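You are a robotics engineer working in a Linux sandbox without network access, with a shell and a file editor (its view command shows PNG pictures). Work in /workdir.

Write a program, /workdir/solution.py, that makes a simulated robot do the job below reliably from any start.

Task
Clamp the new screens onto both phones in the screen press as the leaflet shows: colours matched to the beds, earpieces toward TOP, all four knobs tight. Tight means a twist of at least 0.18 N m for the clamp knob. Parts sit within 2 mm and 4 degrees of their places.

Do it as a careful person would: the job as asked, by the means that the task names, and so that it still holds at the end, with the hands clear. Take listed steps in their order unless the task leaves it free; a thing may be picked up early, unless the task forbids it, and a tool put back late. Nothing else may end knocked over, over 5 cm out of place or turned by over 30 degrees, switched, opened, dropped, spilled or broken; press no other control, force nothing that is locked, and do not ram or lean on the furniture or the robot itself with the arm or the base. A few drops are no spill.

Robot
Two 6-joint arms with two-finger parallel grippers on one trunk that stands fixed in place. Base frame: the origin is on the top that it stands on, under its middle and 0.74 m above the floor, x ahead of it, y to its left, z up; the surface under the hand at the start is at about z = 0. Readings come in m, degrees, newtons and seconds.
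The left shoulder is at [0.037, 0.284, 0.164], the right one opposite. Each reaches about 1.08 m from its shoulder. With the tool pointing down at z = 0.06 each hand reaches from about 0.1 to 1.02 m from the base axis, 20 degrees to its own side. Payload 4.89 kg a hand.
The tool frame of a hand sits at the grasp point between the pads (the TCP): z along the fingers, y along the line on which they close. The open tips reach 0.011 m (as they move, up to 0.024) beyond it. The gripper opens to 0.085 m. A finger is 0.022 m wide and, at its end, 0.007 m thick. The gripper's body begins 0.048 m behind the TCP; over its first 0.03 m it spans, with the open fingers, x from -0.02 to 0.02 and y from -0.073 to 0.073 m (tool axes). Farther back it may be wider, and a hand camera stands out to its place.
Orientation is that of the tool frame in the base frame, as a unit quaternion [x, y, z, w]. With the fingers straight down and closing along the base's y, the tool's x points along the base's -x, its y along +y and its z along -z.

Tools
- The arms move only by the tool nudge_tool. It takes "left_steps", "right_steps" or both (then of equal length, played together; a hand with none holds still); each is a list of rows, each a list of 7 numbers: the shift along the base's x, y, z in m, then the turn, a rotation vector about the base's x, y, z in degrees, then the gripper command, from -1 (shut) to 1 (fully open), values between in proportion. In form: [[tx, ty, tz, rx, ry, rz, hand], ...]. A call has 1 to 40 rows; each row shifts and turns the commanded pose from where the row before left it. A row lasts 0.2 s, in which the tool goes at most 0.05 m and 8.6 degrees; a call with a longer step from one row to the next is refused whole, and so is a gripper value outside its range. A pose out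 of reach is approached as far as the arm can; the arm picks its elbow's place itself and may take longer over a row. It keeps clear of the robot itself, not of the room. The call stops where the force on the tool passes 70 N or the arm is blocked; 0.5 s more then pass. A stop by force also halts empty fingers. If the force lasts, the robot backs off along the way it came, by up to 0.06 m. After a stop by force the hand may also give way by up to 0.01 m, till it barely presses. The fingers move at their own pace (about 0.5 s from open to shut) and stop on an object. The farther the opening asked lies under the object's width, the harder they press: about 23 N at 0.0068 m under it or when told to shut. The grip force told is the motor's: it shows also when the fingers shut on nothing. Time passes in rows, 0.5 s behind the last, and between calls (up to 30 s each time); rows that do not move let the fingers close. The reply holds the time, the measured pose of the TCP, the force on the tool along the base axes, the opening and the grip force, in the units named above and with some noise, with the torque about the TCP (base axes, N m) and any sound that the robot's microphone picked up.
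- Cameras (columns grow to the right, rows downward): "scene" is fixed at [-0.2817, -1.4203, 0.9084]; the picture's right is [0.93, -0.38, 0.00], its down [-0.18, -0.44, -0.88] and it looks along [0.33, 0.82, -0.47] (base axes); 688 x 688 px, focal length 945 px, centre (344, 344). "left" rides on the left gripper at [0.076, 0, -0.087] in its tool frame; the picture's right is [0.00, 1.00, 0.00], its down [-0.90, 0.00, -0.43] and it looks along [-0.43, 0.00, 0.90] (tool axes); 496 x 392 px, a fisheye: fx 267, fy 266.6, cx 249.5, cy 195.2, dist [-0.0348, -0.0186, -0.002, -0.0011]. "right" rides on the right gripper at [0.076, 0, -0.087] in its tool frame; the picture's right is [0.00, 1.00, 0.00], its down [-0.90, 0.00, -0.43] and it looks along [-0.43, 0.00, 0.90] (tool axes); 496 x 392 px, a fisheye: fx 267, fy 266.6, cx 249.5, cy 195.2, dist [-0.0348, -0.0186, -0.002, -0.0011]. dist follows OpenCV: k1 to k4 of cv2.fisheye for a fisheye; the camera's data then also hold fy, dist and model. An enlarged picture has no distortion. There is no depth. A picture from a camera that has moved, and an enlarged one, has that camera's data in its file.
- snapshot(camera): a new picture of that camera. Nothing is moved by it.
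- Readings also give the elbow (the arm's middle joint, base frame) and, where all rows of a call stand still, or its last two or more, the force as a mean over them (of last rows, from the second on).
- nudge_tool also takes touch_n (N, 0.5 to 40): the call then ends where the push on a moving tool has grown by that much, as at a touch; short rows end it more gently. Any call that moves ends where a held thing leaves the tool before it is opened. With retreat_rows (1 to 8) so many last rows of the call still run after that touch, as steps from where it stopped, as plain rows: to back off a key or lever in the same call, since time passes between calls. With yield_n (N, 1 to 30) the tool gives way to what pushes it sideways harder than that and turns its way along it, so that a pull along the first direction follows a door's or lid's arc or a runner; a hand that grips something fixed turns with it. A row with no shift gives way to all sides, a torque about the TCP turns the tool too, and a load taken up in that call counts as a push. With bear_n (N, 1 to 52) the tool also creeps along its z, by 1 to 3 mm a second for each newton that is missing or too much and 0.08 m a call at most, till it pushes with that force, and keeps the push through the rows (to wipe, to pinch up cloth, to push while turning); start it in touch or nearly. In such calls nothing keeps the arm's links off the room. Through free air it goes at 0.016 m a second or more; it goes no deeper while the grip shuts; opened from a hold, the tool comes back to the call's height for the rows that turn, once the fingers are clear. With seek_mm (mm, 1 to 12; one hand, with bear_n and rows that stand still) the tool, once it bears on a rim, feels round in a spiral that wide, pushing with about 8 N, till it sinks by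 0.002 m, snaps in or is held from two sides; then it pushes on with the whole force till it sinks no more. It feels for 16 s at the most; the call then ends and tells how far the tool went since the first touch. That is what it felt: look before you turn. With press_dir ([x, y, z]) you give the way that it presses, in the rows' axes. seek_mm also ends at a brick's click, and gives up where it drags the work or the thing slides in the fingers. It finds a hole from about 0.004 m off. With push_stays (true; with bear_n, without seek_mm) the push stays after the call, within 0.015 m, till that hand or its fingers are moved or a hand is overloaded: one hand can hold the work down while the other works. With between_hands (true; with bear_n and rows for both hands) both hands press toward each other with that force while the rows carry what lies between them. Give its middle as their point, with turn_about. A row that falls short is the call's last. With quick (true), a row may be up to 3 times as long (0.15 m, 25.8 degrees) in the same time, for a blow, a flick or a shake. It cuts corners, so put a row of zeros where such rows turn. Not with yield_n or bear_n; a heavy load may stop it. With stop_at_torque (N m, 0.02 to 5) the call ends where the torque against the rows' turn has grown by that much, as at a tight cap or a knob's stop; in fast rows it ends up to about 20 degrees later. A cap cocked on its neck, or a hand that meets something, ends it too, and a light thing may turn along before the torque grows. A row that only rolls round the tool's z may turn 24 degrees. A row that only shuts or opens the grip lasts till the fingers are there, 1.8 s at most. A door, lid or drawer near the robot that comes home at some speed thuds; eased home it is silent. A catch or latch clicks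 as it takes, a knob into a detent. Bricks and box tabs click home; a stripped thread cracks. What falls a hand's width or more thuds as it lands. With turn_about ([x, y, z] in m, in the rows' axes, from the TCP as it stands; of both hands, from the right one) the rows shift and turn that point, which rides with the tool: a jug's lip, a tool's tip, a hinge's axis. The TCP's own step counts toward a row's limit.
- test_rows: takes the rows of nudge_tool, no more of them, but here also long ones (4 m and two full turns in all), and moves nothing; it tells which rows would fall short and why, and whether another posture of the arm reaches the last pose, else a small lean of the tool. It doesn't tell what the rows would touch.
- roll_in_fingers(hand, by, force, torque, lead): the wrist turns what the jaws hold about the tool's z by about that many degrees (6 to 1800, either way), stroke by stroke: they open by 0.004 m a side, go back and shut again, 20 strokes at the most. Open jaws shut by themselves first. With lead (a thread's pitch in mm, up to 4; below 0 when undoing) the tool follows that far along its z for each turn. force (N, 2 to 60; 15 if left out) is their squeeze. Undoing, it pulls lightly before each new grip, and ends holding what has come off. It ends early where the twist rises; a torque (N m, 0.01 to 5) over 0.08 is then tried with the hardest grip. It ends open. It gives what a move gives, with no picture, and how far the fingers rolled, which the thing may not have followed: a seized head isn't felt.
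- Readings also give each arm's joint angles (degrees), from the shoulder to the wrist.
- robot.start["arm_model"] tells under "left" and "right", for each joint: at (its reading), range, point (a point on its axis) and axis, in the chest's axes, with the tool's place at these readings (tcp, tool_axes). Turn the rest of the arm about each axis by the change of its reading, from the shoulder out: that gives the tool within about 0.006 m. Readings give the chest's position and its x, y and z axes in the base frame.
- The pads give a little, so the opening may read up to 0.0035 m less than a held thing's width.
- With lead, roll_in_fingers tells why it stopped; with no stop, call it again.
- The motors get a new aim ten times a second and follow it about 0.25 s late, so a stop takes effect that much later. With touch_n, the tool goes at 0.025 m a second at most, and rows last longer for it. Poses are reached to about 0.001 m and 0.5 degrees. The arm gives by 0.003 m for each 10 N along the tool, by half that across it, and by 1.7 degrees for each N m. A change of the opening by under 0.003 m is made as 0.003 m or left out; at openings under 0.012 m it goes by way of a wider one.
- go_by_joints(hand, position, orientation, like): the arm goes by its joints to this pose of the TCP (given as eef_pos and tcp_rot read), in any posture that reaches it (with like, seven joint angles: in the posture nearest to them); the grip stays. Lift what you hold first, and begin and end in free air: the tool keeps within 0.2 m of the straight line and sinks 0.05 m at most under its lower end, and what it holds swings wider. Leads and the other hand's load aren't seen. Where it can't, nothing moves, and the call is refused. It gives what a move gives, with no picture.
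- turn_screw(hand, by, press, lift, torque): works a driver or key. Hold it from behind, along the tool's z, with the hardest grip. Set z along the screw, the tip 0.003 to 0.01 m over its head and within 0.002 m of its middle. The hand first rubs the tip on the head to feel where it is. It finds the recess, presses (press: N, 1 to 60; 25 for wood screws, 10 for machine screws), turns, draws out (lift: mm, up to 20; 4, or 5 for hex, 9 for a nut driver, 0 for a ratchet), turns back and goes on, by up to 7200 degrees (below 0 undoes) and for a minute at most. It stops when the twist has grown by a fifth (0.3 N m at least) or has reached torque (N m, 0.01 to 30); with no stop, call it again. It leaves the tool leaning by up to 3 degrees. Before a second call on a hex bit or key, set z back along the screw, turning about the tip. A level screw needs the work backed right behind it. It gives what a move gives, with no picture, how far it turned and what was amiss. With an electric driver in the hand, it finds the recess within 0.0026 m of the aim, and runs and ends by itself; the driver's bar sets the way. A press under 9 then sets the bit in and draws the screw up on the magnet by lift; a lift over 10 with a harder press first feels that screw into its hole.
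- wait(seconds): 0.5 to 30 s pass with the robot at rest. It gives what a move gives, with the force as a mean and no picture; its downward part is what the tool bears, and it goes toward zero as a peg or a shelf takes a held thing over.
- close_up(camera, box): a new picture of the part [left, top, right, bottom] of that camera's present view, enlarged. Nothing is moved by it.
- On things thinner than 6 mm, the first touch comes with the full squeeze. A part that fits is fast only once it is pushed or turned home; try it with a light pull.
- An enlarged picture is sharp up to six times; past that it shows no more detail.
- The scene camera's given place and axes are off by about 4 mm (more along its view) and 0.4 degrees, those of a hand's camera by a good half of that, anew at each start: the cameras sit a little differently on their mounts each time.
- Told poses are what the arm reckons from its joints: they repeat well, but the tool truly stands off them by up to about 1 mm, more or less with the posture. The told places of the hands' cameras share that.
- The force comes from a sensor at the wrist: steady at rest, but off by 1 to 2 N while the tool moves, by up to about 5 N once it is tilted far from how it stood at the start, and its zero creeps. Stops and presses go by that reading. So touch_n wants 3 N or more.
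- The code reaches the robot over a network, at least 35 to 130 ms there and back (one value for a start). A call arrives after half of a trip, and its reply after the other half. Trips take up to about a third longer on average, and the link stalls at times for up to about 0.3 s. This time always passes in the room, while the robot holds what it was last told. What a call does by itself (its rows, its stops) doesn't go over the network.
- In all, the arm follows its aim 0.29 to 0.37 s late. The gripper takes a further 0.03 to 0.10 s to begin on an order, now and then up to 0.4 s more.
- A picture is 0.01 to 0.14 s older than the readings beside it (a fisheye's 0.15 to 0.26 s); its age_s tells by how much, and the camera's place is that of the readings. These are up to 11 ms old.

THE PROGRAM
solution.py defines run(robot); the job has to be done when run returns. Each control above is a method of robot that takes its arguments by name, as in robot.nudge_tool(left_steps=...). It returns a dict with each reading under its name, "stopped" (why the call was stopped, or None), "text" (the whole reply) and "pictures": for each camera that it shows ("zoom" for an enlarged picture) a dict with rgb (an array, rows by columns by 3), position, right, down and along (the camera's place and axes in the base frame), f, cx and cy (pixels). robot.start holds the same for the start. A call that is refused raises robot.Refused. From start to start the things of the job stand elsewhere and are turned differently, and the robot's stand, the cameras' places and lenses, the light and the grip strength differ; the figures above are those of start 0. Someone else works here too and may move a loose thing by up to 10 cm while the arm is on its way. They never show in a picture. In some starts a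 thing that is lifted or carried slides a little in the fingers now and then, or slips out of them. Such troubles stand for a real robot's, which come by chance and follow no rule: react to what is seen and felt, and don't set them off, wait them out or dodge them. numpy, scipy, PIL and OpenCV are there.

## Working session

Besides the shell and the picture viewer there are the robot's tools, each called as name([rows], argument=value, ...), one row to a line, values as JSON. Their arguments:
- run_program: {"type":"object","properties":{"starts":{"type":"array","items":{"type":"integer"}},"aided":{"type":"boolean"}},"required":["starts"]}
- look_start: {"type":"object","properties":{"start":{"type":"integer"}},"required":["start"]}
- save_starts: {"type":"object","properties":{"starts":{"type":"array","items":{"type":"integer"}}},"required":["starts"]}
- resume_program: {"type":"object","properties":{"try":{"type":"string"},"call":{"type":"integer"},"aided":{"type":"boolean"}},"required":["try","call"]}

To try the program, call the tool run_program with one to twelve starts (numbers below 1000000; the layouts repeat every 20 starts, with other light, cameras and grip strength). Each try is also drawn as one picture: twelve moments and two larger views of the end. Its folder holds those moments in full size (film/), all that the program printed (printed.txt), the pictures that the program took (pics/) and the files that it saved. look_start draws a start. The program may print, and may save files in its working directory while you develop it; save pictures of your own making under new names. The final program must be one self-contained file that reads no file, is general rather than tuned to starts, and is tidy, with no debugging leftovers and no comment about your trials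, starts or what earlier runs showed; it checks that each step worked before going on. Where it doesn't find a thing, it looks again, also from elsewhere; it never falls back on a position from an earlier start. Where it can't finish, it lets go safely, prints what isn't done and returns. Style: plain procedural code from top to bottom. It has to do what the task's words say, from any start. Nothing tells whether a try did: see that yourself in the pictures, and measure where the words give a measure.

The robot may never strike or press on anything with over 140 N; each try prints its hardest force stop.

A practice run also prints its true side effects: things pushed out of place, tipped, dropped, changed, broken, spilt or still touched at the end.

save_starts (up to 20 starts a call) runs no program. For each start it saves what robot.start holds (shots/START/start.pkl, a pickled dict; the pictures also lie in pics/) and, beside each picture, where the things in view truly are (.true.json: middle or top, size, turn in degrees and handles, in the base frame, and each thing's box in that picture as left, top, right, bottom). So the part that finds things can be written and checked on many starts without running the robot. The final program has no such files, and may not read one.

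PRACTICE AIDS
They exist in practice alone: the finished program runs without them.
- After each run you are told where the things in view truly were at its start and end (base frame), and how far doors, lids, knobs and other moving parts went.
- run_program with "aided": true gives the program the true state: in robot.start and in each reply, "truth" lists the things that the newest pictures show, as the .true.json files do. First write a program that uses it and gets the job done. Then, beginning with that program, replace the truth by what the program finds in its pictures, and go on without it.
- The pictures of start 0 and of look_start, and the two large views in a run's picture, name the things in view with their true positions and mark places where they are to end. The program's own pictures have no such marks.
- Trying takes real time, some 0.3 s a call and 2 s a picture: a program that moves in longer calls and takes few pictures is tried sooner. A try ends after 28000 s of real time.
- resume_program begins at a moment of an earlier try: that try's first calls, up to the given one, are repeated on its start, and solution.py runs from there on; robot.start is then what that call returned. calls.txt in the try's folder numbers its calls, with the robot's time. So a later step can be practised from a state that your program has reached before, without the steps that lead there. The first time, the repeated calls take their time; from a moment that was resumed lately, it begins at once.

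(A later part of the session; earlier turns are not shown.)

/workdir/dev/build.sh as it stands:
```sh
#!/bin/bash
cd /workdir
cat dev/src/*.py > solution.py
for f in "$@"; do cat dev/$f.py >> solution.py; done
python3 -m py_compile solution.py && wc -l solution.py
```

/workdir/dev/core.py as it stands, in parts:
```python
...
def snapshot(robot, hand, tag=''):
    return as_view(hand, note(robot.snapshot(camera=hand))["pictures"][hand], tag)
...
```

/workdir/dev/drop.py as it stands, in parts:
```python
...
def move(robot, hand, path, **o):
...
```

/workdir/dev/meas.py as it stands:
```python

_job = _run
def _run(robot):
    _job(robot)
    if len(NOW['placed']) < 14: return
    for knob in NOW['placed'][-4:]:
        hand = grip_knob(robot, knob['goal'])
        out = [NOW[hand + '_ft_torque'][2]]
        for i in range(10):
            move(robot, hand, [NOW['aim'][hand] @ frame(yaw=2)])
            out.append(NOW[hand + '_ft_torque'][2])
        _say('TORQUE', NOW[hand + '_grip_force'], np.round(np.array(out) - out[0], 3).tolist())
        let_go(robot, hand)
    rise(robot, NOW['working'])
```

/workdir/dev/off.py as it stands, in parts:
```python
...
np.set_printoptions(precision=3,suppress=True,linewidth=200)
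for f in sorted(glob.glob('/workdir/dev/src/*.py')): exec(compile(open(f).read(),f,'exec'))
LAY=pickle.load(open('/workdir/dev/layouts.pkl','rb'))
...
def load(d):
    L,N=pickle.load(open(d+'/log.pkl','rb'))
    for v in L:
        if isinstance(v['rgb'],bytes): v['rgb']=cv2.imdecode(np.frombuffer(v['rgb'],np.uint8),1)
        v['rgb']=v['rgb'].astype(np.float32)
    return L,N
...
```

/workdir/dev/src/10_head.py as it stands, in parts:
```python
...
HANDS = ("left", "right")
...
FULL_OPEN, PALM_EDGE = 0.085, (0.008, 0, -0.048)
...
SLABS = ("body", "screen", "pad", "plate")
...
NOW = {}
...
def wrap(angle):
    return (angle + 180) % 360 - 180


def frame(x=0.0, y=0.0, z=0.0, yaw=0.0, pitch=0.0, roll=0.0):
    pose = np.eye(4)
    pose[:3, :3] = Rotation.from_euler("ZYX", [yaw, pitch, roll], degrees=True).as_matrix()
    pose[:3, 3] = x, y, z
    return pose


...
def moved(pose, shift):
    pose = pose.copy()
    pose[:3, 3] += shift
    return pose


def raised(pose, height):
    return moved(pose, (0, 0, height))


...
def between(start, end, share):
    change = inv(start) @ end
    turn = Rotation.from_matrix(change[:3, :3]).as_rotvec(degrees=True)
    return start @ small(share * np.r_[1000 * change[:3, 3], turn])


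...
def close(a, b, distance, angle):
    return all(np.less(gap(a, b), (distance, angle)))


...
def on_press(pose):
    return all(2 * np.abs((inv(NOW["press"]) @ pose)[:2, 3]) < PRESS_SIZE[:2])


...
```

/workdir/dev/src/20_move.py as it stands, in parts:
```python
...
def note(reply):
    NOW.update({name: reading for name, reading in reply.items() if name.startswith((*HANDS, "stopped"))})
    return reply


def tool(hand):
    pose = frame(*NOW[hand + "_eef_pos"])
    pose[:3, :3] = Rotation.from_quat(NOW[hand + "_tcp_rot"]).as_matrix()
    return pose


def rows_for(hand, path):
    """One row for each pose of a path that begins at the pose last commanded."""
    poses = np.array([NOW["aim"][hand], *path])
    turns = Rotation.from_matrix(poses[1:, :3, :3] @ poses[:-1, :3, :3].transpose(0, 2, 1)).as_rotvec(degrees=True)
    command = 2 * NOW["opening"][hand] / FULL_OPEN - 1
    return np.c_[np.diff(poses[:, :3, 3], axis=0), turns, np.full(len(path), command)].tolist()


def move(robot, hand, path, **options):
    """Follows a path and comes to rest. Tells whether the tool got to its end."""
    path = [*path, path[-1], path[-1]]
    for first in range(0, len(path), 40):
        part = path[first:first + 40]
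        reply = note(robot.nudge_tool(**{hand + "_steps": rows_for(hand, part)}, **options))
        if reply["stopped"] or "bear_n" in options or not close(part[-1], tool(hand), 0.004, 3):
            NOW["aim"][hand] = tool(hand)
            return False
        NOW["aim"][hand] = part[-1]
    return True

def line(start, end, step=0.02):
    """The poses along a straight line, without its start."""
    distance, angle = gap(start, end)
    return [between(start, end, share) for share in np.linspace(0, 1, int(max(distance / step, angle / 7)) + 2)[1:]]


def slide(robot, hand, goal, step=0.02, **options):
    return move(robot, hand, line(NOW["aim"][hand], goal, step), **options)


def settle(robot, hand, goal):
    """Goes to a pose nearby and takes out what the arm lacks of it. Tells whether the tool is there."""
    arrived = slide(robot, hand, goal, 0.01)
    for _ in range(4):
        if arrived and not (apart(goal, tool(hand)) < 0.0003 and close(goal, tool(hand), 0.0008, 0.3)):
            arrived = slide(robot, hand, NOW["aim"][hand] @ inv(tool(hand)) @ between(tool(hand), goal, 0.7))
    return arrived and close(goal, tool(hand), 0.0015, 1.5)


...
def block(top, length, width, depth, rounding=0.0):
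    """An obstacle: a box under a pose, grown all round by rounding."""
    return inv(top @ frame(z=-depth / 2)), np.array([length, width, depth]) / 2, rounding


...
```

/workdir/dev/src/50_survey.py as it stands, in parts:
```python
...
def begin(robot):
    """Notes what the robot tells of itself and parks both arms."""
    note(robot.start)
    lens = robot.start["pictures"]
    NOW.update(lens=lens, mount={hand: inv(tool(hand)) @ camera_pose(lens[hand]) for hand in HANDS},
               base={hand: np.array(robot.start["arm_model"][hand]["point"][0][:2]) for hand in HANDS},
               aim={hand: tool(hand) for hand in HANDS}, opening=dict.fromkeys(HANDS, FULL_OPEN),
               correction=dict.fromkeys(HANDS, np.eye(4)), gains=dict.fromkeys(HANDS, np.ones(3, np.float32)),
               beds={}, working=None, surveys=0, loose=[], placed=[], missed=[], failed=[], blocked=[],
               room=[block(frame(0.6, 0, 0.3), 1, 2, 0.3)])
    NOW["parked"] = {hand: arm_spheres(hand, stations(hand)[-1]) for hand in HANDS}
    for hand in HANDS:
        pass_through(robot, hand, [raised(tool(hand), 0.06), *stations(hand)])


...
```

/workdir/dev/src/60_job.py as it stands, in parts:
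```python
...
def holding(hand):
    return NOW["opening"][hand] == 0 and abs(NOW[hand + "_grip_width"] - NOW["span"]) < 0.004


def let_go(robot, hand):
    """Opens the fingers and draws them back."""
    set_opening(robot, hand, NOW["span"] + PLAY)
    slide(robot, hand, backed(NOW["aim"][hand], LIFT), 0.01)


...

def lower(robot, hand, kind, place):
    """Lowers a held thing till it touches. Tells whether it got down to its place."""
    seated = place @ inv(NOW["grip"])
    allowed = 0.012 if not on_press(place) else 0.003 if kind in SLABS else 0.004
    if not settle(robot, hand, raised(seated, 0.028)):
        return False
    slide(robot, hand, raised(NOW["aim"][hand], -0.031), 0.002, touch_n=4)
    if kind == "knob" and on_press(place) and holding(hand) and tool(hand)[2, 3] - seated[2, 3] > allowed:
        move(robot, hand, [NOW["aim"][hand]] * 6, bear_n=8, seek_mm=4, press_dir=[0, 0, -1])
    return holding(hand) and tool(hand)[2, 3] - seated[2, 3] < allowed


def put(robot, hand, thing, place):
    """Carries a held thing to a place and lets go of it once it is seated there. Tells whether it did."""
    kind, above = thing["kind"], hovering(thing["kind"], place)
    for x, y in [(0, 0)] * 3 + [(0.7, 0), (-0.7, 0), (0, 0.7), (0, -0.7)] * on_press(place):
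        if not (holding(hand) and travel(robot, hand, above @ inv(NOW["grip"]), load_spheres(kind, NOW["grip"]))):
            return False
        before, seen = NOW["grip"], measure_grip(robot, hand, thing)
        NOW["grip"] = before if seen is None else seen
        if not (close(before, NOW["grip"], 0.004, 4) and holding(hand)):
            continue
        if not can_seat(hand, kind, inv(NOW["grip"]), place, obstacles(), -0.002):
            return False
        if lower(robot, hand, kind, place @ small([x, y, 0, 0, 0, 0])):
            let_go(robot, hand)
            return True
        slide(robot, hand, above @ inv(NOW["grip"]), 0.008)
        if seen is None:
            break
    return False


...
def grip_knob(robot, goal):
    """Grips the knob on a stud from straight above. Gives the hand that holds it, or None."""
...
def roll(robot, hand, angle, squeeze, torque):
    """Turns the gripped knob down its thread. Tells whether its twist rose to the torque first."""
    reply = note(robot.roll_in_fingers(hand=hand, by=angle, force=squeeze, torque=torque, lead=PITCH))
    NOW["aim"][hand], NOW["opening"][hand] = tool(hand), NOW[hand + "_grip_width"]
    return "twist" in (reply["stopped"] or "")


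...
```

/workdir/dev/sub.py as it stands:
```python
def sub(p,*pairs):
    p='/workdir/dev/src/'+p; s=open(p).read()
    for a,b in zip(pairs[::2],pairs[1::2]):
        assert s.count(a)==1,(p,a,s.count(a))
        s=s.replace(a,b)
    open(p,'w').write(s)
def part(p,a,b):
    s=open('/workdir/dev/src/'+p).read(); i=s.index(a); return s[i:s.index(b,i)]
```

```bash
cd /workdir; python3 - <<'E'
import sys; sys.path.insert(0,'dev')
from sub import *
sub('60_job.py',part('60_job.py','def lower(robot','def put(robot'),'''def lower(robot, hand, kind, place):
    """Lowers a held thing till it touches. A knob then feels for its stud; a flat part that meets the sloping
    tip of a pin is moved the way in which the pin pushes it. Tells whether the thing got down to its place."""
    def height():
        return tool(hand)[2, 3] - seated[2, 3]

    def caught():
        return holding(hand) and height() > (0.012 if not on_press(place) else 0.003 if kind in SLABS else 0.004)

    seated = place @ inv(NOW["grip"])
    if not settle(robot, hand, raised(seated, 0.028)):
        return False
    unloaded = np.array(NOW[hand + "_ft_force"])
    slide(robot, hand, raised(NOW["aim"][hand], -0.031), 0.002, touch_n=4)
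    if kind == "knob" and on_press(place) and caught():
        move(robot, hand, [NOW["aim"][hand]] * 6, bear_n=8, seek_mm=4, press_dir=[0, 0, -1])
    for _ in range(4):
        if kind in SLABS and on_press(place) and caught():
            slide(robot, hand, raised(NOW["aim"][hand], -0.0015))
            push = (NOW[hand + "_ft_force"] - unloaded) * (1, 1, 0)
            slide(robot, hand, moved(raised(NOW["aim"][hand], 0.003), 0.0006 * push / max(norm(push), 1)))
            slide(robot, hand, raised(NOW["aim"][hand], -0.003 - height()), 0.002, touch_n=4)
    return holding(hand) and not caught()


''')
E
f(){ grep -v "nudge_tool {'touch_n': 5\|roll_in" $1 | cut -c1-200; }; f runs/037_start177/dbg.txt | sed -n '/CHOOSE screen/,/CHOOSE pad/p' | head -36; echo; f runs/037_start123/dbg.txt | grep -B5 -A6 "pick False"; echo;  f runs/037_start174/dbg.txt | grep -A8 "CHOOSE knob" | tail -18; echo; head -4 runs/037_start176/dbg.txt | cut -c1-200; grep -n "roll_in" runs/037_start123/dbg.txt | tail -1 | cut -c1-50;  sed -n 988,1003p runs/037_start123/calls.txt
```

```text
 325.8 #196 CHOOSE screen white [206.9 392.2 16.0 4.0 0.0 0.0] ('right', '[0.0 0.0 15.0 180.0 0.0 0.0]', '[368.7 180.7 26.7 -0.0 0.0 0.0]') cpu 12
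 336.2 #202  sight v45 ('[207.9 390.9 13.6 6.1 -0.5 0.1]', 'rel', '[0.9 -1.3 -2.4 2.1 -0.5 0.1]') ((366, 0.89), (366, 0.89))
 351.0 #212  pick True 0.0571
 356.0 #214  travel failed right [368.2 180.6 95.5 -179.9 0.1 -0.4] at [368.9 180.8 99.9 -179.4 -0.8 -0.8]
 356.0 #214  PUT FAILED True [369.2 181.0 84.4 0.5 0.9 0.4]
 361.2 #217  grip v46 [0.0 -0.1 -0.5 0.1 -5.1 -0.6] ((20, 0.54), (120, 0.76))
 364.0 #220  grip v47 [0.0 -0.0 0.0 0.0 -0.0 -0.3] ((104, 0.72), (128, 0.78))
 375.1 #226     nudge_tool {'touch_n': 4} [0.1764, 0.175, 0.0212] 0.0569 [-0.4, -0.8, 1.5] stopped in row 16 (right hand): touch | 
 375.1 #226  lower True [0.4 0.2 2.3] 0.33
 402.2 #241 NEAR v51 4 screen [175.0 175.0 3.0 0.5 0.0 0.0] -> [175.5 175.6 1.3 0.6 0.1 -0.3] 7 ((760, 0.91), (766, 0.91))
 411.6 #244 CHOOSE screen white [175.5 175.6 1.3 0.6 0.1 -0.3] ('right', '[0.0 0.0 17.0 -0.0 0.0 0.0]', '[368.7 180.7 26.7 -0.0 0.0 0.0]') cpu 22
 421.8 #250  sight v53 ('[175.5 175.7 2.2 0.6 -0.0 -0.8]', 'rel', '[0.0 0.1 0.9 -0.1 -0.1 -0.5]') ((412, 0.94), (412, 0.94))
 438.1 #261  pick True 0.0569
 442.3 #264  grip v54 [0.1 -0.0 0.0 -0.0 0.3 0.5] ((146, 0.81), (154, 0.83))
 450.4 #267     nudge_tool {'touch_n': 4} [0.3687, 0.1813, 0.0441] 0.0569 [-1.3, -0.6, 4.2] 
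 450.4 #267  lower True [ 0.4  0.6 -0.3] 0.25
 459.1 #275  sight v56 ('[368.6 181.3 26.8 -0.2 0.4 -0.6]', 'rel', '[-0.1 0.6 0.0 -0.2 0.4 -0.6]') ((382, 0.91), (384, 0.91))
 459.1 #275 DONE
 459.1 #277 CHOOSE screen black [286.1 -152.2 16.0 12.0 0.0 0.0] ('right', '[0.0 0.0 15.0 0.0 0.0 0.0]', '[368.7 88.7 26.7 -0.0 0.0 0.0]') cpu 24
 467.8 #283  sight v58 ('[285.7 -152.8 13.7 14.5 0.3 0.0]', 'rel', '[-0.5 -0.6 -2.3 2.5 0.3 0.0]') ((322, 1.0), (322, 1.0))
 483.8 #294  pick True 0.0569
 487.3 #296     nudge_tool {} [0.3628, 0.0344, 0.0896] 0.0 [-1.0, -0.7, -0.5] stopped in row 15 (right hand): the held thing left the tool; the commanded pose is now the measured one | 
 487.3 #296  travel failed right [369.1 88.4 95.4 0.1 0.0 0.0] at [362.8 34.4 89.6 2.7 0.4 -0.3]
 487.3 #296  PUT FAILED False [362.3 34.6 74.2 2.6 0.3 -0.4]
 506.9 #309 NEAR v62 4 screen [362.3 34.6 74.2 2.6 0.3 -0.4] -> [350.8 9.8 15.0 6.4 -0.1 -2.9] 7 ((560, 0.93), (564, 0.94))
 512.7 #312 CHOOSE screen black [350.8 9.8 15.0 6.4 -0.1 -2.9] ('right', '[0.0 0.0 15.0 0.0 0.0 -0.0]', '[368.7 88.7 26.7 -0.0 0.0 0.0]') cpu 29
 522.0 #318  sight v64 ('[350.9 9.9 15.8 6.5 -0.2 -3.2]', 'rel', '[0.1 0.0 0.8 0.1 -0.1 -0.3]') ((310, 0.98), (310, 0.98))
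 538.0 #329  pick True 0.0571
 540.8 #332  grip v65 [-1.8 1.0 0.2 0.4 -1.1 -0.6] ((120, 0.87), (120, 0.87))
 550.9 #338     nudge_tool {'touch_n': 4} [0.3697, 0.0879, 0.0537] 0.0569 [-2.8, 0.7, -0.5] stopped in row 12 (right hand): touch | 
 550.9 #338  lower False [-0.9 -0.2  9.5] 0.14
 555.2 #342  grip v66 [1.9 -0.1 -0.6 -0.1 1.0 0.6] ((96, 0.8), (126, 0.89))
 566.6 #348     nudge_tool {'touch_n': 4} [0.369, 0.0887, 0.0445] 0.0569 [-0.4, -1.0, 0.8] stopped in row 17 (right hand): touch | 
 566.6 #348  lower True [ 0.6  0.3 -0.3] 0.45
 575.3 #356  sight v68 ('[368.7 88.6 26.2 0.3 -0.1 -0.2]', 'rel', '[0.1 -0.1 -0.5 0.3 -0.1 -0.2]') ((254, 0.89), (254, 0.89))
 575.3 #356 DONE

 392.9 #235  sight v48 ('[267.8 31.2 26.9 0.2 0.4 -0.4]', 'rel', '[0.3 0.4 -0.0 0.1 0.4 -0.4]') ((376, 0.91), (376, 0.91))
 392.9 #235 DONE
 405.2 #241 CHOOSE screen black [85.6 -259.7 16.0 -12.0 0.0 0.0] ('left', '[0.0 0.0 15.0 0.0 0.0 0.0]', '[268.3 -60.7 26.8 0.0 0.0 0.0]') cpu 15
 414.4 #247  sight v50 ('[80.9 -258.3 12.9 -10.4 0.0 0.0]', 'rel', '[-4.9 0.4 -3.1 1.6 0.0 0.0]') ((320, 0.99), (320, 0.99))
 417.2 #250    test: left hand would fall short: row 8, 9 (row 8: the arm would meet the robot's body; short by 0.005 m and 0.0 degrees; no clear posture reaches the last pose from here; it d
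 417.2 #250  pick False 0.0696
 417.2 #252 CHOOSE screen black [80.9 -258.3 12.9 -10.4 0.0 0.0] ('left', '[-0.0 -0.0 15.0 180.0 0.0 0.0]', '[268.3 -60.7 26.8 0.0 0.0 0.0]') cpu 16
 417.2 #252  travel failed left [43.3 -297.2 137.9 169.6 -0.0 -0.0] at [79.7 -258.7 99.3 -10.3 0.0 0.2]
 426.8 #258  sight v52 ('[80.6 -258.2 12.5 -10.5 0.0 -0.0]', 'rel', '[-0.3 0.0 -0.4 -0.1 0.0 -0.1]') ((280, 0.93), (280, 0.93))
 442.7 #269  pick True 0.0568
 447.8 #272  grip v53 [-0.4 -0.1 0.3 0.2 -0.1 0.5] ((146, 0.95), (146, 0.95))
 457.9 #278     nudge_tool {'touch_n': 4} [0.2685, -0.0613, 0.0501] 0.0568 [-1.1, 0.0, 0.0] stopped in row 13 (left hand): touch | 

1106.9 #570  sight v91 ('[410.8 -362.6 20.2 0.0 0.0 0.0]', 'rel', '[-1.7 2.9 6.2 0.0 0.0 0.0]') ((123, 0.97), (126, 0.98))
1125.5 #581  pick True 0.028
1133.7 #584  grip v92 [0.5 0.7 0.3 0.0 0.2 0.5] ((58, 0.93), (58, 0.93))
1144.5 #590     nudge_tool {'touch_n': 4} [0.2842, 0.0899, 0.08] 0.0276 [1.8, 0.2, 1.2] stopped in row 17 (right hand): touch | 
1144.5 #590  lower True [ 1.1  0.2 -1.2] 0.33
1282.6 #605 DONE
1294.9 #611 CHOOSE knob None [446.3 598.2 14.0 0.0 0.0 0.0] ('left', '[0.0 0.0 8.6 30.0 0.0 0.0]', '[452.0 88.8 72.6 -0.0 0.0 0.0]') cpu 37
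1308.0 #618  sight v94 None ((-15, 0.44), (-15, 0.44))
1331.0 #631 NEAR v98 4 knob [446.3 598.2 14.0 0.0 0.0 0.0] -> [390.7 602.6 19.6 0.0 0.0 0.0] 25 ((-106, 0.31), (174, 0.81))
1339.8 #634 CHOOSE knob None [390.7 602.6 19.6 0.0 0.0 0.0] ('left', '[0.0 0.0 8.6 60.0 0.0 0.0]', '[452.0 88.8 72.6 -0.0 0.0 0.0]') cpu 47
1347.6 #640  sight v100 ('[390.9 603.0 18.9 0.0 0.0 0.0]', 'rel', '[0.3 0.4 -0.6 0.0 0.0 0.0]') ((113, 0.93), (113, 0.93))
1366.0 #651  pick True 0.0276
1375.8 #655  grip v101 [-0.2 0.5 0.3 -0.0 0.1 -0.1] ((54, 0.9), (54, 0.9))
1385.9 #661     nudge_tool {'touch_n': 4} [0.4522, 0.0894, 0.0878] 0.0272 [1.6, -0.6, -0.4] stopped in row 13 (left hand): touch | 
1403.8 #662     nudge_tool {'bear_n': 8, 'seek_mm': 4, 'press_dir': [0, 0, -1]} [0.4525, 0.0901, 0.0789] 0.0267 [8.4, -20.6, 0.9] 
1403.8 #662  lower True [ 0.3  0.8 -1.8] 0.6
1538.5 #677 DONE
2138.8 #904 TORQUE 29.7 [0.0, 0.09, 0.15, 0.2, 0.21, 0.31, 0.34, 0.32, 0.4, 0.28, 0.22]

 110.9 #59 ROOM 0.742 0.742 [546.0 70.0 0.0 -2.0 0.0 0.0]
 110.9 #59 LOOSE v15 pad(0.377,-0.028,v9.3) plate(0.379,-0.113,v8.4) pad(0.417,0.289,v7.8) body(0.224,-0.031,v7.2) screen(0.224,-0.122,v6.1) knob(0.190,-0.342,v6.0) knob(0.439,-0.384,v5.8) body(0.264,
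 161.9 #86 CALIB v24 right True [367.1 135.4 15.6 -0.0 0.0 0.0] [0.2 -1.2 -3.4 0.0 -0.0 0.0] 1 ((2116, 1.0), (2116, 1.0))
 217.0 #117 CALIB v33 left False None [0.0 0.0 0.0 0.0 0.0 0.0] 1 ((774, 0.68), (774, 0.68))
208:2378.0 #993     roll_in_fingers {'hand': 'left
988 2357.5 s test_rows
989 2359.7 s nudge_tool
990 2361.2 s nudge_tool
991 2363.5 s nudge_tool
992 2364.9 s nudge_tool
993 2378.0 s roll_in_fingers
994 2379.2 s nudge_tool
995 2381.1 s nudge_tool
996 2381.2 s test_rows
997 2386.3 s nudge_tool
998 2386.4 s test_rows
999 2391.0 s nudge_tool
1000 2392.5 s nudge_tool
1001 2393.8 s nudge_tool
1002 2395.0 s nudge_tool
1003 2396.3 s nudge_tool
```

```bash
cd /workdir; python3 dev/t45.py runs/037_start176; cat > dev/exp6.py <<'E'

def _run(robot):
    if robot.start['clock'] < 1000:
        print(robot.start['text'][-400:])
        for i in range(3): print(robot.wait(seconds=0.5)['right_eef_pos'])
        return
    N = _pickle.load(open('/workdir/runs/037_start123/log.pkl', 'rb'))[1]
    NOW.update({k: v for k, v in N.items() if not k.startswith('_')})
    note(robot.start)
    NOW.update(aim={h: tool(h) for h in HANDS}, opening={h: min(.085, NOW[h + '_grip_width']) for h in HANDS})
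    NOW["working"] = min(HANDS, key=lambda h: tool(h)[2, 3])
    def yaw(hand, knob):
        robot.snapshot(camera=hand)
        t = min((t for t in NOW['_truth'] if 'knob' in t['name']), key=lambda t: norm(np.array(t['centre'][:2]) - knob['pose'][:2, 3]))
        return t['yaw']
    for knob in NOW['placed'][-4:]:
        out = []
        for torque in (0.18, 0.22, 0.27, 0.33, 0.4):
            hand = grip_knob(robot, knob['goal'])
            a = yaw(hand, knob)
            r = roll(robot, hand, 180, 60, torque)
            let_go(robot, hand)
            out.append((torque, r, wrap(a - yaw(hand, knob))))
        print(out)
E
dev/build.sh dbg exp6
```

```text
037_start176
   r True 0.6s [367.1 135.4  15.6  -0. ] [ 0.2 -1.2 -3.4  0.  -0.   0. ] was [ 0.2 -1.2 -3.4  0.  -0.   0. ]
   r True 0.5s [367.1 135.4  15.6  -0. ] [ 0.3 -1.2 -3.3  0.  -0.   0. ] was [ 0.2 -1.2 -3.4  0.  -0.   0. ]
   l True 0.6s [367.9 134.8  16.3  -0. ] [-0.8 -0.1 -3.2 -0.3 -0.2 -0.3] was [-0.6  0.1 -3.3 -0.2 -0.3 -0.2]
   l True 0.7s [367.9 134.8  16.3  -0. ] [-0.8 -0.  -3.2 -0.3 -0.2 -0.3] was [-0.6  0.1 -3.3 -0.2 -0.3 -0.2]
1506 solution.py
```

resume_program(try="037_start123", call=997, aided=true)

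```text
start 123: the program ran to its end; ended at 2955 s after 245 calls; force stops 0; side effects: none; picture: runs/040_start123/film.png
truly, at the start (base frame, m): white phone body middle [0.177, 0.155, 0.015], turned -98.0 degrees; white phone screen middle [0.19, 0.242, 0.012], turned -98.0 degrees; rubber pad middle [0.332, 0.133, 0.013], turned -98.0 degrees; pressure plate middle [0.344, 0.22, 0.014], turned -98.0 degrees; clamp bar middle [0.484, 0.367, 0.005], turned -18.0 degrees; black phone body middle [0.096, -0.172, 0.015], turned -100.0 degrees; black phone screen middle [0.08, -0.258, 0.012], turned -100.0 degrees; rubber pad middle [0.25, -0.2, 0.013], turned -100.0 degrees; pressure plate middle [0.234, -0.287, 0.014], turned -100.0 degrees; clamp bar middle [0.282, -0.463, 0.005], turned 3.0 degrees; clamp knob middle [0.354, 0.379, 0.01], turned 54.0 degrees; clamp knob middle [0.285, 0.494, 0.01], turned -151.0 degrees; clamp knob middle [0.224, -0.421, 0.01], turned -172.0 degrees; clamp knob middle [0.386, -0.359, 0.01], turned -64.0 degrees; press leaflet middle [0.545, 0.001, 0.133], turned -91.0 degrees; red phone middle [0.296, -0.73, 0.029], turned -90.0 degrees
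truly, at the end (base frame, m): white phone body middle [0.268, 0.031, 0.02], turned -90.0 degrees; white phone screen middle [0.268, 0.031, 0.025], turned -90.0 degrees; rubber pad middle [0.268, 0.031, 0.028], turned -90.0 degrees; pressure plate middle [0.268, 0.031, 0.033], turned -90.0 degrees; clamp bar middle [0.267, 0.031, 0.041], turned -90.0 degrees; black phone body middle [0.268, -0.061, 0.02], turned -90.0 degrees; black phone screen middle [0.268, -0.061, 0.025], turned -90.0 degrees; rubber pad middle [0.268, -0.061, 0.028], turned -90.0 degrees; pressure plate middle [0.268, -0.061, 0.033], turned -90.0 degrees; clamp bar middle [0.268, -0.061, 0.041], turned 90.0 degrees; clamp knob middle [0.184, 0.031, 0.057], turned -86.0 degrees; clamp knob middle [0.352, -0.061, 0.057], turned 166.0 degrees; clamp knob middle [0.184, -0.061, 0.057], turned 139.0 degrees; clamp knob middle [0.352, 0.031, 0.057], turned -148.0 degrees; press leaflet middle [0.545, 0.001, 0.133], turned -91.0 degrees; ribbed screen rest middle [0.165, -0.229, 0.006], turned -100.0 degrees
[(0.18, True, 0.0), (0.22, True, 0.0), (0.27, True, 0.0), (0.33, False, 0.0), (0.4, False, 0.0)]
[(0.18, True, 0.0), (0.22, True, 0.0), (0.27, True, 3.0), (0.33, False, 1.0), (0.4, False, 1.0)]
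[(0.18, True, 0.0), (0.22, True, 0.0), (0.27, True, 0.0), (0.33, True, 0.0), (0.4, False, 1.0)]
[(0.18, True, 0.0), (0.22, True, 0.0), (0.27, True, 0.0), (0.33, False, 2.0), (0.4, False, 0.0)]
```

resume_program(try="037_start177", call=214, aided=true)

```text
start 177: the program ran to its end; ended at 359 s after 3 calls; force stops 0; side effects: sp screen white is still touched; picture: runs/041_start177/film.png
truly, at the start (base frame, m): white phone body middle [0.217, 0.303, 0.015], turned -84.0 degrees; white phone screen middle [0.207, 0.391, 0.012], turned -84.0 degrees; rubber pad middle [0.372, 0.32, 0.013], turned -84.0 degrees; pressure plate middle [0.362, 0.408, 0.014], turned -84.0 degrees; clamp bar middle [0.365, 0.517, 0.005], turned -91.0 degrees; black phone body middle [0.263, -0.068, 0.015], turned -75.0 degrees; black phone screen middle [0.285, -0.153, 0.012], turned -75.0 degrees; rubber pad middle [0.414, -0.029, 0.013], turned -75.0 degrees; pressure plate middle [0.436, -0.114, 0.014], turned -75.0 degrees; clamp bar middle [0.281, -0.318, 0.005], turned -130.0 degrees; clamp knob middle [0.264, 0.624, 0.01], turned 106.0 degrees; clamp knob middle [0.497, 0.491, 0.01], turned 93.0 degrees; clamp knob middle [0.623, -0.164, 0.01], turned -95.0 degrees; clamp knob middle [0.497, -0.295, 0.01], turned -167.0 degrees; press leaflet middle [0.649, 0.122, 0.133], turned -91.0 degrees; ribbed screen rest middle [0.35, -0.091, 0.006], turned -75.0 degrees
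truly, at the end (base frame, m): white phone body middle [0.368, 0.181, 0.02], turned -90.0 degrees; white phone screen middle [0.369, 0.181, 0.083], turned -89.0 degrees; rubber pad middle [0.372, 0.32, 0.013], turned -84.0 degrees; pressure plate middle [0.362, 0.408, 0.014], turned -84.0 degrees; clamp bar middle [0.365, 0.517, 0.005], turned -91.0 degrees; black phone body middle [0.368, 0.089, 0.02], turned -90.0 degrees; black phone screen middle [0.285, -0.153, 0.012], turned -75.0 degrees; rubber pad middle [0.414, -0.029, 0.013], turned -75.0 degrees; pressure plate middle [0.436, -0.114, 0.014], turned -75.0 degrees; clamp bar middle [0.281, -0.318, 0.005], turned -130.0 degrees; clamp knob middle [0.264, 0.624, 0.01], turned 106.0 degrees; clamp knob middle [0.497, 0.491, 0.01], turned 93.0 degrees; clamp knob middle [0.623, -0.164, 0.01], turned -95.0 degrees; clamp knob middle [0.497, -0.295, 0.01], turned -167.0 degrees; ribbed screen rest middle [0.29, 0.356, 0.006], turned -84.0 degrees; press leaflet middle [0.649, 0.122, 0.133], turned -91.0 degrees
-0.2]
right_mean force: [-0.6, -0.43, -0.18]
right_ft_torque: [0.01, -0.12, -0.01]
right_grip_width: 0.0569
right_grip_force: 41.8
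right_joint angles: [50.9, 30.6, 0.0, 88.0, 118.7, 88.9, -129.7]
right_elbow: [0.1909, -0.247, 0.53]
right joints allow a turn about the tool's z of: [300.0, -40.0]
chest position: [0.0001, 0.0002, 0.1639]
chest axes: [[1.0, 0.0, 0.0], [0.0, 1.0, 0.0], [0.0, 0.0, 1.0]]
[0.369, 0.1807, 0.0998]
[0.369, 0.1807, 0.0999]
[0.369, 0.1807, 0.0998]
```

```bash
cd /workdir; grep -A6 "#202  sight" runs/037_start177/dbg.txt | cut -c1-250; ls runs/041_start177/film; grep -h "travel failed" runs/0[23]*/dbg.txt | awk '{gsub(/[\[\]]/,""); d=sqrt(($6-$13)^2+($7-$14)^2+($8-$15)^2); if (d<12) print}' | head -20
```

```text
 336.2 #202  sight v45 ('[207.9 390.9 13.6 6.1 -0.5 0.1]', 'rel', '[0.9 -1.3 -2.4 2.1 -0.5 0.1]') ((366, 0.89), (366, 0.89))
 347.4 #210     nudge_tool {'touch_n': 5} [0.2073, 0.3907, 0.0289] 0.0691 [-0.3, -0.4, 0.7] 
 351.0 #212  pick True 0.0571
 356.0 #214  travel failed right [368.2 180.6 95.5 -179.9 0.1 -0.4] at [368.9 180.8 99.9 -179.4 -0.8 -0.8]
 356.0 #214  PUT FAILED True [369.2 181.0 84.4 0.5 0.9 0.4]
 361.2 #217  grip v46 [0.0 -0.1 -0.5 0.1 -5.1 -0.6] ((20, 0.54), (120, 0.76))
 364.0 #220  grip v47 [0.0 -0.0 0.0 0.0 -0.0 -0.3] ((104, 0.72), (128, 0.78))
00_0s.png
01_17s.png
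02_41s.png
03_69s.png
04_95s.png
05_123s.png
06_166s.png
07_197s.png
08_235s.png
09_275s.png
10_323s.png
11_359s.png
1099.2 #673  travel failed left 402.6 252.3 241.9 -141.5 -10.0 0.0 at 403.1 256.4 241.0 -141.8 -9.7 0.5
1014.8 #656  travel failed right 234.0 131.3 105.4 59.9 0.1 -0.4 at 233.4 131.7 104.9 59.8 -0.1 -0.2
1480.8 #705  travel failed left 402.2 38.7 105.2 30.2 -0.3 -0.2 at 401.4 38.2 104.4 30.3 -0.3 -0.1
2633.1 #1183  travel failed right 370.0 -10.0 420.0 -167.2 0.0 0.0 at 369.3 -10.4 424.0 -166.6 -0.3 -0.0
3641.8 #1617  travel failed left 370.0 90.0 420.0 -54.6 0.0 0.0 at 367.4 90.6 423.0 -54.8 -0.4 -0.2
4121.6 #1829  travel failed right 370.0 -270.0 420.0 157.9 0.0 0.0 at 369.5 -271.0 424.2 157.7 0.0 0.2
 396.7 #246  travel failed right 368.6 81.2 95.3 -0.0 0.0 0.1 at 368.1 85.2 98.7 -1.3 0.6 0.8
 314.7 #180  travel failed right 367.9 89.0 95.3 0.2 -0.2 -0.1 at 367.6 88.7 95.5 0.1 -0.2 -0.3
2345.9 #240  travel failed left 396.9 84.9 241.9 -74.2 -10.0 -0.0 at 396.2 88.6 240.4 -73.2 -10.1 -0.1
 356.0 #214  travel failed right 368.2 180.6 95.5 -179.9 0.1 -0.4 at 368.9 180.8 99.9 -179.4 -0.8 -0.8
```

View /workdir/runs/041_start177/film.png

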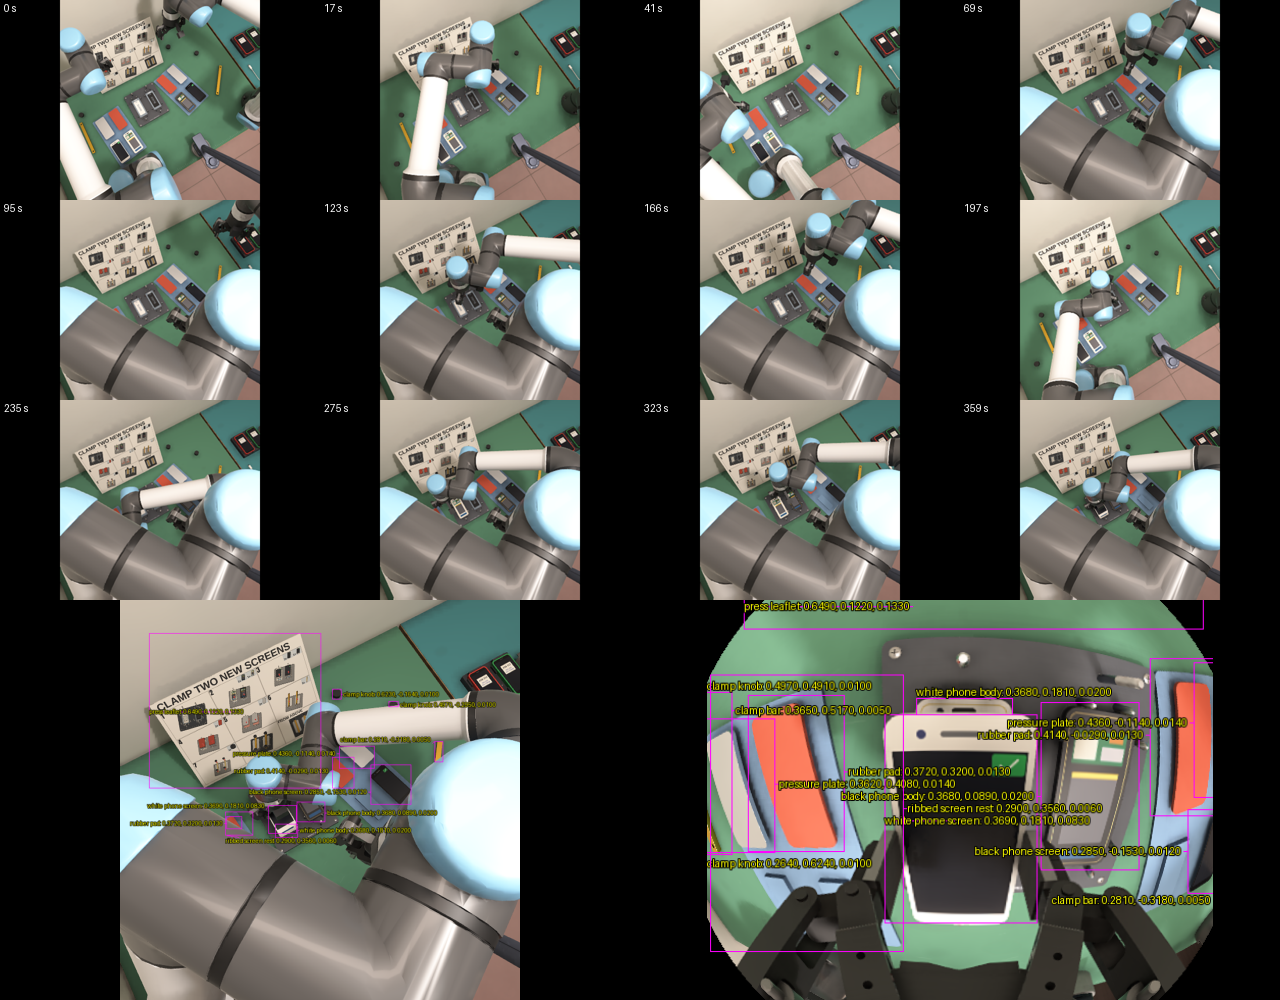

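```bash
cd /workdir; cp -r dev/src dev/src_v2; python3 - <<'E'
import sys,re,glob; sys.path.insert(0,'dev')
from sub import *
sub('20_move.py',part('20_move.py','def rows_for(','def line('),'''def rows_for(hand, path):
    """One row for each pose of a path that begins where the tool is."""
    poses = np.array([tool(hand), *path])
    turns = Rotation.from_matrix(poses[1:, :3, :3] @ poses[:-1, :3, :3].transpose(0, 2, 1)).as_rotvec(degrees=True)
    command = 2 * NOW["opening"][hand] / FULL_OPEN - 1
    return np.c_[np.diff(poses[:, :3, 3], axis=0), turns, np.full(len(path), command)].tolist()


def move(robot, hand, path, **options):
    """Follows a path and comes to rest. Tells whether the tool got to its end."""
    rows = rows_for(hand, [*path, path[-1], path[-1]])
    for first in range(0, len(rows), 40):
        if note(robot.nudge_tool(**{hand + "_steps": rows[first:first + 40]}, **options))["stopped"]:
            return False
    return close(path[-1], tool(hand), 0.005, 3)


''','NOW["aim"][hand] @ inv(tool(hand)) @ between(tool(hand), goal, 0.7)','between(tool(hand), goal, 0.7)')
sub('50_survey.py','''               aim={hand: tool(hand) for hand in HANDS}, opening=dict.fromkeys(HANDS, FULL_OPEN),
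''','''               opening=dict.fromkeys(HANDS, FULL_OPEN),
''')
sub('60_job.py','''NOW["aim"][hand], NOW["opening"][hand] = tool(hand), NOW[hand + "_grip_width"]''','''NOW["opening"][hand] = NOW[hand + "_grip_width"]''')
for f in glob.glob('dev/src/*.py')+['dev/meas.py','dev/drop.py']:
    s=open(f).read(); s=s.replace('NOW["aim"][hand]','tool(hand)').replace("NOW['aim'][hand]",'tool(hand)'); open(f,'w').write(s)
E
grep -n 'aim' dev/src/*.py dev/drop.py dev/cont.tpl | cut -c1-170; cat dev/drop.py
```

```text
dev/src/40_find.py:114:        places = spot_shapes(view, kind, square(raised(view["aim"], top), 0.36, 0.003), 0.6)
dev/src/40_find.py:172:        grid = square(raised(view["aim"], BED_Z), 0.36, 0.003)
dev/src/50_survey.py:34:                    aim = above @ frame(0.095, 0, -0.42)
dev/src/50_survey.py:35:                    own.append(dict(look(robot, hand, corners(aim, 0.55, 0.55)), aim=frame(*aim[:3, 3])))
dev/cont.tpl:7:    NOW.update(aim={h: tool(h) for h in HANDS}, opening={h: min(.085, NOW[h + '_grip_width']) for h in HANDS}, failed=[], blocked=[])

_DROP = dict(body=.2, screen=.3, pad=.2, plate=.2, bar=.4, knob=.35)
_RNG = []
_put0, _move0 = put, move
def put(robot, hand, thing, place):
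    if not _RNG: _RNG.append(np.random.default_rng(int(1e4 * robot.start['pictures']['scene']['f']) % 100000))
    NOW['_drop'] = _RNG[0].random() < _DROP[thing['kind']] and on_press(place)
    r = _put0(robot, hand, thing, place); NOW['_drop'] = False
    return r
def move(robot, hand, path, **o):
    if NOW.get('_drop') and len(path) > 3 and not o:
        NOW['_drop'] = False
        k = int(_RNG[0].random() ** 1.5 * (len(path) - 2))
        path = path[:k + 3][-40:] if k < 37 else path[:40]
        rows = rows_for(hand, path)
        for r in rows[-3:]: r[6] = 2 * (NOW['span'] + 0.008) / FULL_OPEN - 1
        note(robot.nudge_tool(**{hand + '_steps': rows}))
        tool(hand) = tool(hand)
        _move0(robot, hand, [tool(hand)] * 2)
        _say(' DROPPED', k, _show(tool(hand) @ NOW['grip']))
        return False
    return _move0(robot, hand, path, **o)
```

```bash
cd /workdir; sed -i '/tool(hand) = tool(hand)/d' dev/drop.py; sed -i 's/aim={h: tool(h) for h in HANDS}, //' dev/cont.tpl; python3 - <<'E'
import sys; sys.path.insert(0,'dev')
from sub import *
sub('50_survey.py','''               opening=dict.fromkeys(HANDS, FULL_OPEN),
               correction=dict.fromkeys(HANDS, np.eye(4)), gains=dict.fromkeys(HANDS, np.ones(3, np.float32)),
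               beds={}, working=None, surveys=0, loose=[], placed=[], missed=[], failed=[], blocked=[],
               room=[block(frame(0.6, 0, 0.3), 1, 2, 0.3)])''','''               correction=dict.fromkeys(HANDS, np.eye(4)), gains=dict.fromkeys(HANDS, np.ones(3, np.float32)),
               opening=dict.fromkeys(HANDS, FULL_OPEN), room=[block(frame(0.6, 0, 0.3), 1, 2, 0.3)],
               beds={}, working=None, surveys=0, loose=[], placed=[], missed=[], failed=[], blocked=[])''')
E
cat > dev/c.sh <<'E'
#!/bin/bash
for d in "$@"; do echo $(basename $d) $(awk '/CHOOSE/{printf " %s", substr($4,1,2)} /touch_n.: 4.*stopped/{printf "t"} / lower False/{printf "x"} / lower True/{printf "."} /DROPPED/{printf "D"} /left the tool/{printf "S"} /pick False/{printf "p"} /SHOVE/{printf "V"} /NEAR.*None/{printf "n"} /LOOSE/{printf "U"} /CALIB.*False/{printf "C"} /settle failed/{printf "s"} /PUT FAILED True/{printf "F"} /DONE/{printf "|"}' $d/dbg.txt); done
E
chmod +x dev/c.sh; dev/build.sh dbg
```

```text
1477 solution.py
```

run_program(starts=[175,169,177,186], aided=true)

```text
start 175: the program ran to its end; ended at 2134 s after 897 calls; force stops 0; side effects: none; picture: runs/042_start175/film.png
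truly, at the start (base frame, m): white phone body middle [0.235, 0.304, 0.015], turned -83.0 degrees; white phone screen middle [0.225, 0.392, 0.012], turned -83.0 degrees; rubber pad middle [0.39, 0.322, 0.013], turned -83.0 degrees; pressure plate middle [0.38, 0.409, 0.014], turned -83.0 degrees; clamp bar middle [0.473, 0.631, 0.005], turned 109.0 degrees; black phone body middle [0.246, -0.037, 0.015], turned -92.0 degrees; black phone screen middle [0.242, -0.125, 0.012], turned -92.0 degrees; rubber pad middle [0.401, -0.044, 0.013], turned -92.0 degrees; pressure plate middle [0.398, -0.132, 0.014], turned -92.0 degrees; clamp bar middle [0.314, -0.28, 0.005], turned -93.0 degrees; clamp knob middle [0.37, 0.515, 0.01], turned -67.0 degrees; clamp knob middle [0.629, 0.459, 0.01], turned -156.0 degrees; clamp knob middle [0.656, -0.232, 0.01], turned -172.0 degrees; clamp knob middle [0.456, -0.285, 0.01], turned 31.0 degrees; press leaflet middle [0.627, 0.172, 0.133], turned -90.0 degrees; ribbed screen rest middle [0.308, 0.357, 0.006], turned -83.0 degrees
truly, at the end (base frame, m): white phone body middle [0.368, 0.181, 0.02], turned -90.0 degrees; white phone screen middle [0.368, 0.18, 0.025], turned -90.0 degrees; rubber pad middle [0.368, 0.18, 0.028], turned -90.0 degrees; pressure plate middle [0.368, 0.181, 0.033], turned -90.0 degrees; clamp bar middle [0.368, 0.181, 0.041], turned 90.0 degrees; black phone body middle [0.368, 0.089, 0.02], turned -90.0 degrees; black phone screen middle [0.368, 0.089, 0.025], turned -90.0 degrees; rubber pad middle [0.368, 0.089, 0.028], turned -90.0 degrees; pressure plate middle [0.368, 0.089, 0.033], turned -90.0 degrees; clamp bar middle [0.367, 0.089, 0.041], turned -90.0 degrees; clamp knob middle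 [0.284, 0.181, 0.057], turned -162.0 degrees; clamp knob middle [0.452, 0.181, 0.057], turned 157.0 degrees; clamp knob middle [0.452, 0.089, 0.057], turned 153.0 degrees; clamp knob middle [0.284, 0.089, 0.057], turned -16.0 degrees; ribbed screen rest middle [0.322, -0.085, 0.006], turned -92.0 degrees; press leaflet middle [0.627, 0.172, 0.133], turned -90.0 degrees
Both screens are clamped and all four knobs are tight.

start 169: the program ran to its end; ended at 2122 s after 888 calls; force stops 0; side effects: none; picture: runs/042_start169/film.png
truly, at the start (base frame, m): white phone body middle [0.157, 0.12, 0.015], turned -75.0 degrees; white phone screen middle [0.135, 0.205, 0.012], turned -75.0 degrees; rubber pad middle [0.308, 0.16, 0.013], turned -75.0 degrees; pressure plate middle [0.286, 0.245, 0.014], turned -75.0 degrees; clamp bar middle [0.287, 0.37, 0.005], turned 84.0 degrees; black phone body middle [0.191, -0.157, 0.015], turned -91.0 degrees; black phone screen middle [0.189, -0.245, 0.012], turned -91.0 degrees; rubber pad middle [0.346, -0.159, 0.013], turned -91.0 degrees; pressure plate middle [0.345, -0.247, 0.014], turned -91.0 degrees; clamp bar middle [0.236, -0.377, 0.005], turned -89.0 degrees; clamp knob middle [0.273, 0.454, 0.01], turned 132.0 degrees; clamp knob middle [0.46, 0.277, 0.01], turned -80.0 degrees; clamp knob middle [0.396, -0.338, 0.01], turned 87.0 degrees; clamp knob middle [0.514, -0.306, 0.01], turned -134.0 degrees; press leaflet middle [0.567, 0.0, 0.133], turned -91.0 degrees; red phone middle [0.346, -0.73, 0.029], turned -90.0 degrees
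truly, at the end (base frame, m): white phone body middle [0.318, 0.031, 0.02], turned -90.0 degrees; white phone screen middle [0.318, 0.031, 0.025], turned -90.0 degrees; rubber pad middle [0.318, 0.031, 0.028], turned -90.0 degrees; pressure plate middle [0.318, 0.031, 0.033], turned -90.0 degrees; clamp bar middle [0.318, 0.031, 0.041], turned 90.0 degrees; black phone body middle [0.318, -0.061, 0.02], turned -90.0 degrees; black phone screen middle [0.318, -0.062, 0.025], turned -90.0 degrees; rubber pad middle [0.318, -0.061, 0.028], turned -90.0 degrees; pressure plate middle [0.318, -0.061, 0.033], turned -90.0 degrees; clamp bar middle [0.318, -0.061, 0.041], turned -90.0 degrees; clamp knob middle [0.402, -0.061, 0.057], turned 99.0 degrees; clamp knob middle [0.234, 0.031, 0.057], turned -118.0 degrees; clamp knob middle [0.234, -0.061, 0.057], turned 41.0 degrees; clamp knob middle [0.402, 0.031, 0.057], turned -167.0 degrees; press leaflet middle [0.567, 0.0, 0.133], turned -91.0 degrees; ribbed screen rest middle [0.222, 0.182, 0.006], turned -75.0 degrees
Both screens are clamped and all four knobs are tight.

start 177: the program ran to its end; ended at 2111 s after 876 calls; force stops 0; side effects: none; picture: runs/042_start177/film.png
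truly, at the start (base frame, m): white phone body middle [0.217, 0.303, 0.015], turned -84.0 degrees; white phone screen middle [0.207, 0.391, 0.012], turned -84.0 degrees; rubber pad middle [0.372, 0.32, 0.013], turned -84.0 degrees; pressure plate middle [0.362, 0.408, 0.014], turned -84.0 degrees; clamp bar middle [0.365, 0.517, 0.005], turned -91.0 degrees; black phone body middle [0.263, -0.068, 0.015], turned -75.0 degrees; black phone screen middle [0.285, -0.153, 0.012], turned -75.0 degrees; rubber pad middle [0.414, -0.029, 0.013], turned -75.0 degrees; pressure plate middle [0.436, -0.114, 0.014], turned -75.0 degrees; clamp bar middle [0.281, -0.318, 0.005], turned -130.0 degrees; clamp knob middle [0.264, 0.624, 0.01], turned 106.0 degrees; clamp knob middle [0.497, 0.491, 0.01], turned 93.0 degrees; clamp knob middle [0.623, -0.164, 0.01], turned -95.0 degrees; clamp knob middle [0.497, -0.295, 0.01], turned -167.0 degrees; press leaflet middle [0.649, 0.122, 0.133], turned -91.0 degrees; ribbed screen rest middle [0.35, -0.091, 0.006], turned -75.0 degrees
truly, at the end (base frame, m): white phone body middle [0.368, 0.181, 0.02], turned -90.0 degrees; white phone screen middle [0.368, 0.181, 0.025], turned -90.0 degrees; rubber pad middle [0.368, 0.181, 0.028], turned -90.0 degrees; pressure plate middle [0.368, 0.181, 0.033], turned -90.0 degrees; clamp bar middle [0.368, 0.18, 0.041], turned -90.0 degrees; black phone body middle [0.368, 0.089, 0.02], turned -90.0 degrees; black phone screen middle [0.368, 0.088, 0.025], turned -90.0 degrees; rubber pad middle [0.368, 0.089, 0.028], turned -90.0 degrees; pressure plate middle [0.368, 0.089, 0.033], turned -90.0 degrees; clamp bar middle [0.367, 0.088, 0.041], turned -90.0 degrees; clamp knob middle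 [0.452, 0.089, 0.057], turned 79.0 degrees; clamp knob middle [0.284, 0.181, 0.057], turned 3.0 degrees; clamp knob middle [0.452, 0.181, 0.057], turned -157.0 degrees; clamp knob middle [0.284, 0.089, 0.057], turned 143.0 degrees; ribbed screen rest middle [0.35, -0.091, 0.006], turned -75.0 degrees; press leaflet middle [0.649, 0.122, 0.133], turned -91.0 degrees
Both screens are clamped and all four knobs are tight.

start 186: the program ran to its end; ended at 2314 s after 1017 calls; force stops 0; side effects: none; picture: runs/042_start186/film.png
truly, at the start (base frame, m): white phone body middle [0.274, 0.284, 0.015], turned -82.0 degrees; white phone screen middle [0.262, 0.371, 0.012], turned -82.0 degrees; rubber pad middle [0.429, 0.306, 0.013], turned -82.0 degrees; pressure plate middle [0.417, 0.393, 0.014], turned -82.0 degrees; clamp bar middle [0.185, 0.517, 0.005], turned -88.0 degrees; black phone body middle [0.24, -0.042, 0.015], turned -94.0 degrees; black phone screen middle [0.233, -0.129, 0.012], turned -94.0 degrees; rubber pad middle [0.395, -0.053, 0.013], turned -94.0 degrees; pressure plate middle [0.389, -0.141, 0.014], turned -94.0 degrees; clamp bar middle [0.381, -0.249, 0.005], turned -90.0 degrees; clamp knob middle [0.351, 0.61, 0.01], turned -153.0 degrees; clamp knob middle [0.464, 0.513, 0.01], turned 125.0 degrees; clamp knob middle [0.337, -0.357, 0.01], turned -26.0 degrees; clamp knob middle [0.174, -0.259, 0.01], turned -74.0 degrees; press leaflet middle [0.651, 0.212, 0.133], turned -90.0 degrees; ribbed screen rest middle [0.314, -0.091, 0.006], turned -94.0 degrees
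truly, at the end (base frame, m): white phone body middle [0.368, 0.181, 0.02], turned -90.0 degrees; white phone screen middle [0.368, 0.181, 0.025], turned -90.0 degrees; rubber pad middle [0.368, 0.181, 0.028], turned -90.0 degrees; pressure plate middle [0.368, 0.181, 0.033], turned -90.0 degrees; clamp bar middle [0.368, 0.181, 0.041], turned -90.0 degrees; black phone body middle [0.368, 0.089, 0.02], turned -90.0 degrees; black phone screen middle [0.368, 0.088, 0.025], turned -90.0 degrees; rubber pad middle [0.368, 0.089, 0.028], turned -90.0 degrees; pressure plate middle [0.368, 0.089, 0.033], turned -90.0 degrees; clamp bar middle [0.368, 0.088, 0.041], turned -90.0 degrees; clamp knob middle [0.452, 0.181, 0.057], turned 164.0 degrees; clamp knob middle [0.284, 0.181, 0.057], turned 80.0 degrees; clamp knob middle [0.452, 0.089, 0.057], turned -56.0 degrees; clamp knob middle [0.284, 0.089, 0.057], turned -111.0 degrees; ribbed screen rest middle [0.314, -0.091, 0.006], turned -94.0 degrees; press leaflet middle [0.651, 0.212, 0.133], turned -90.0 degrees
Both screens are clamped and all four knobs are tight.
```

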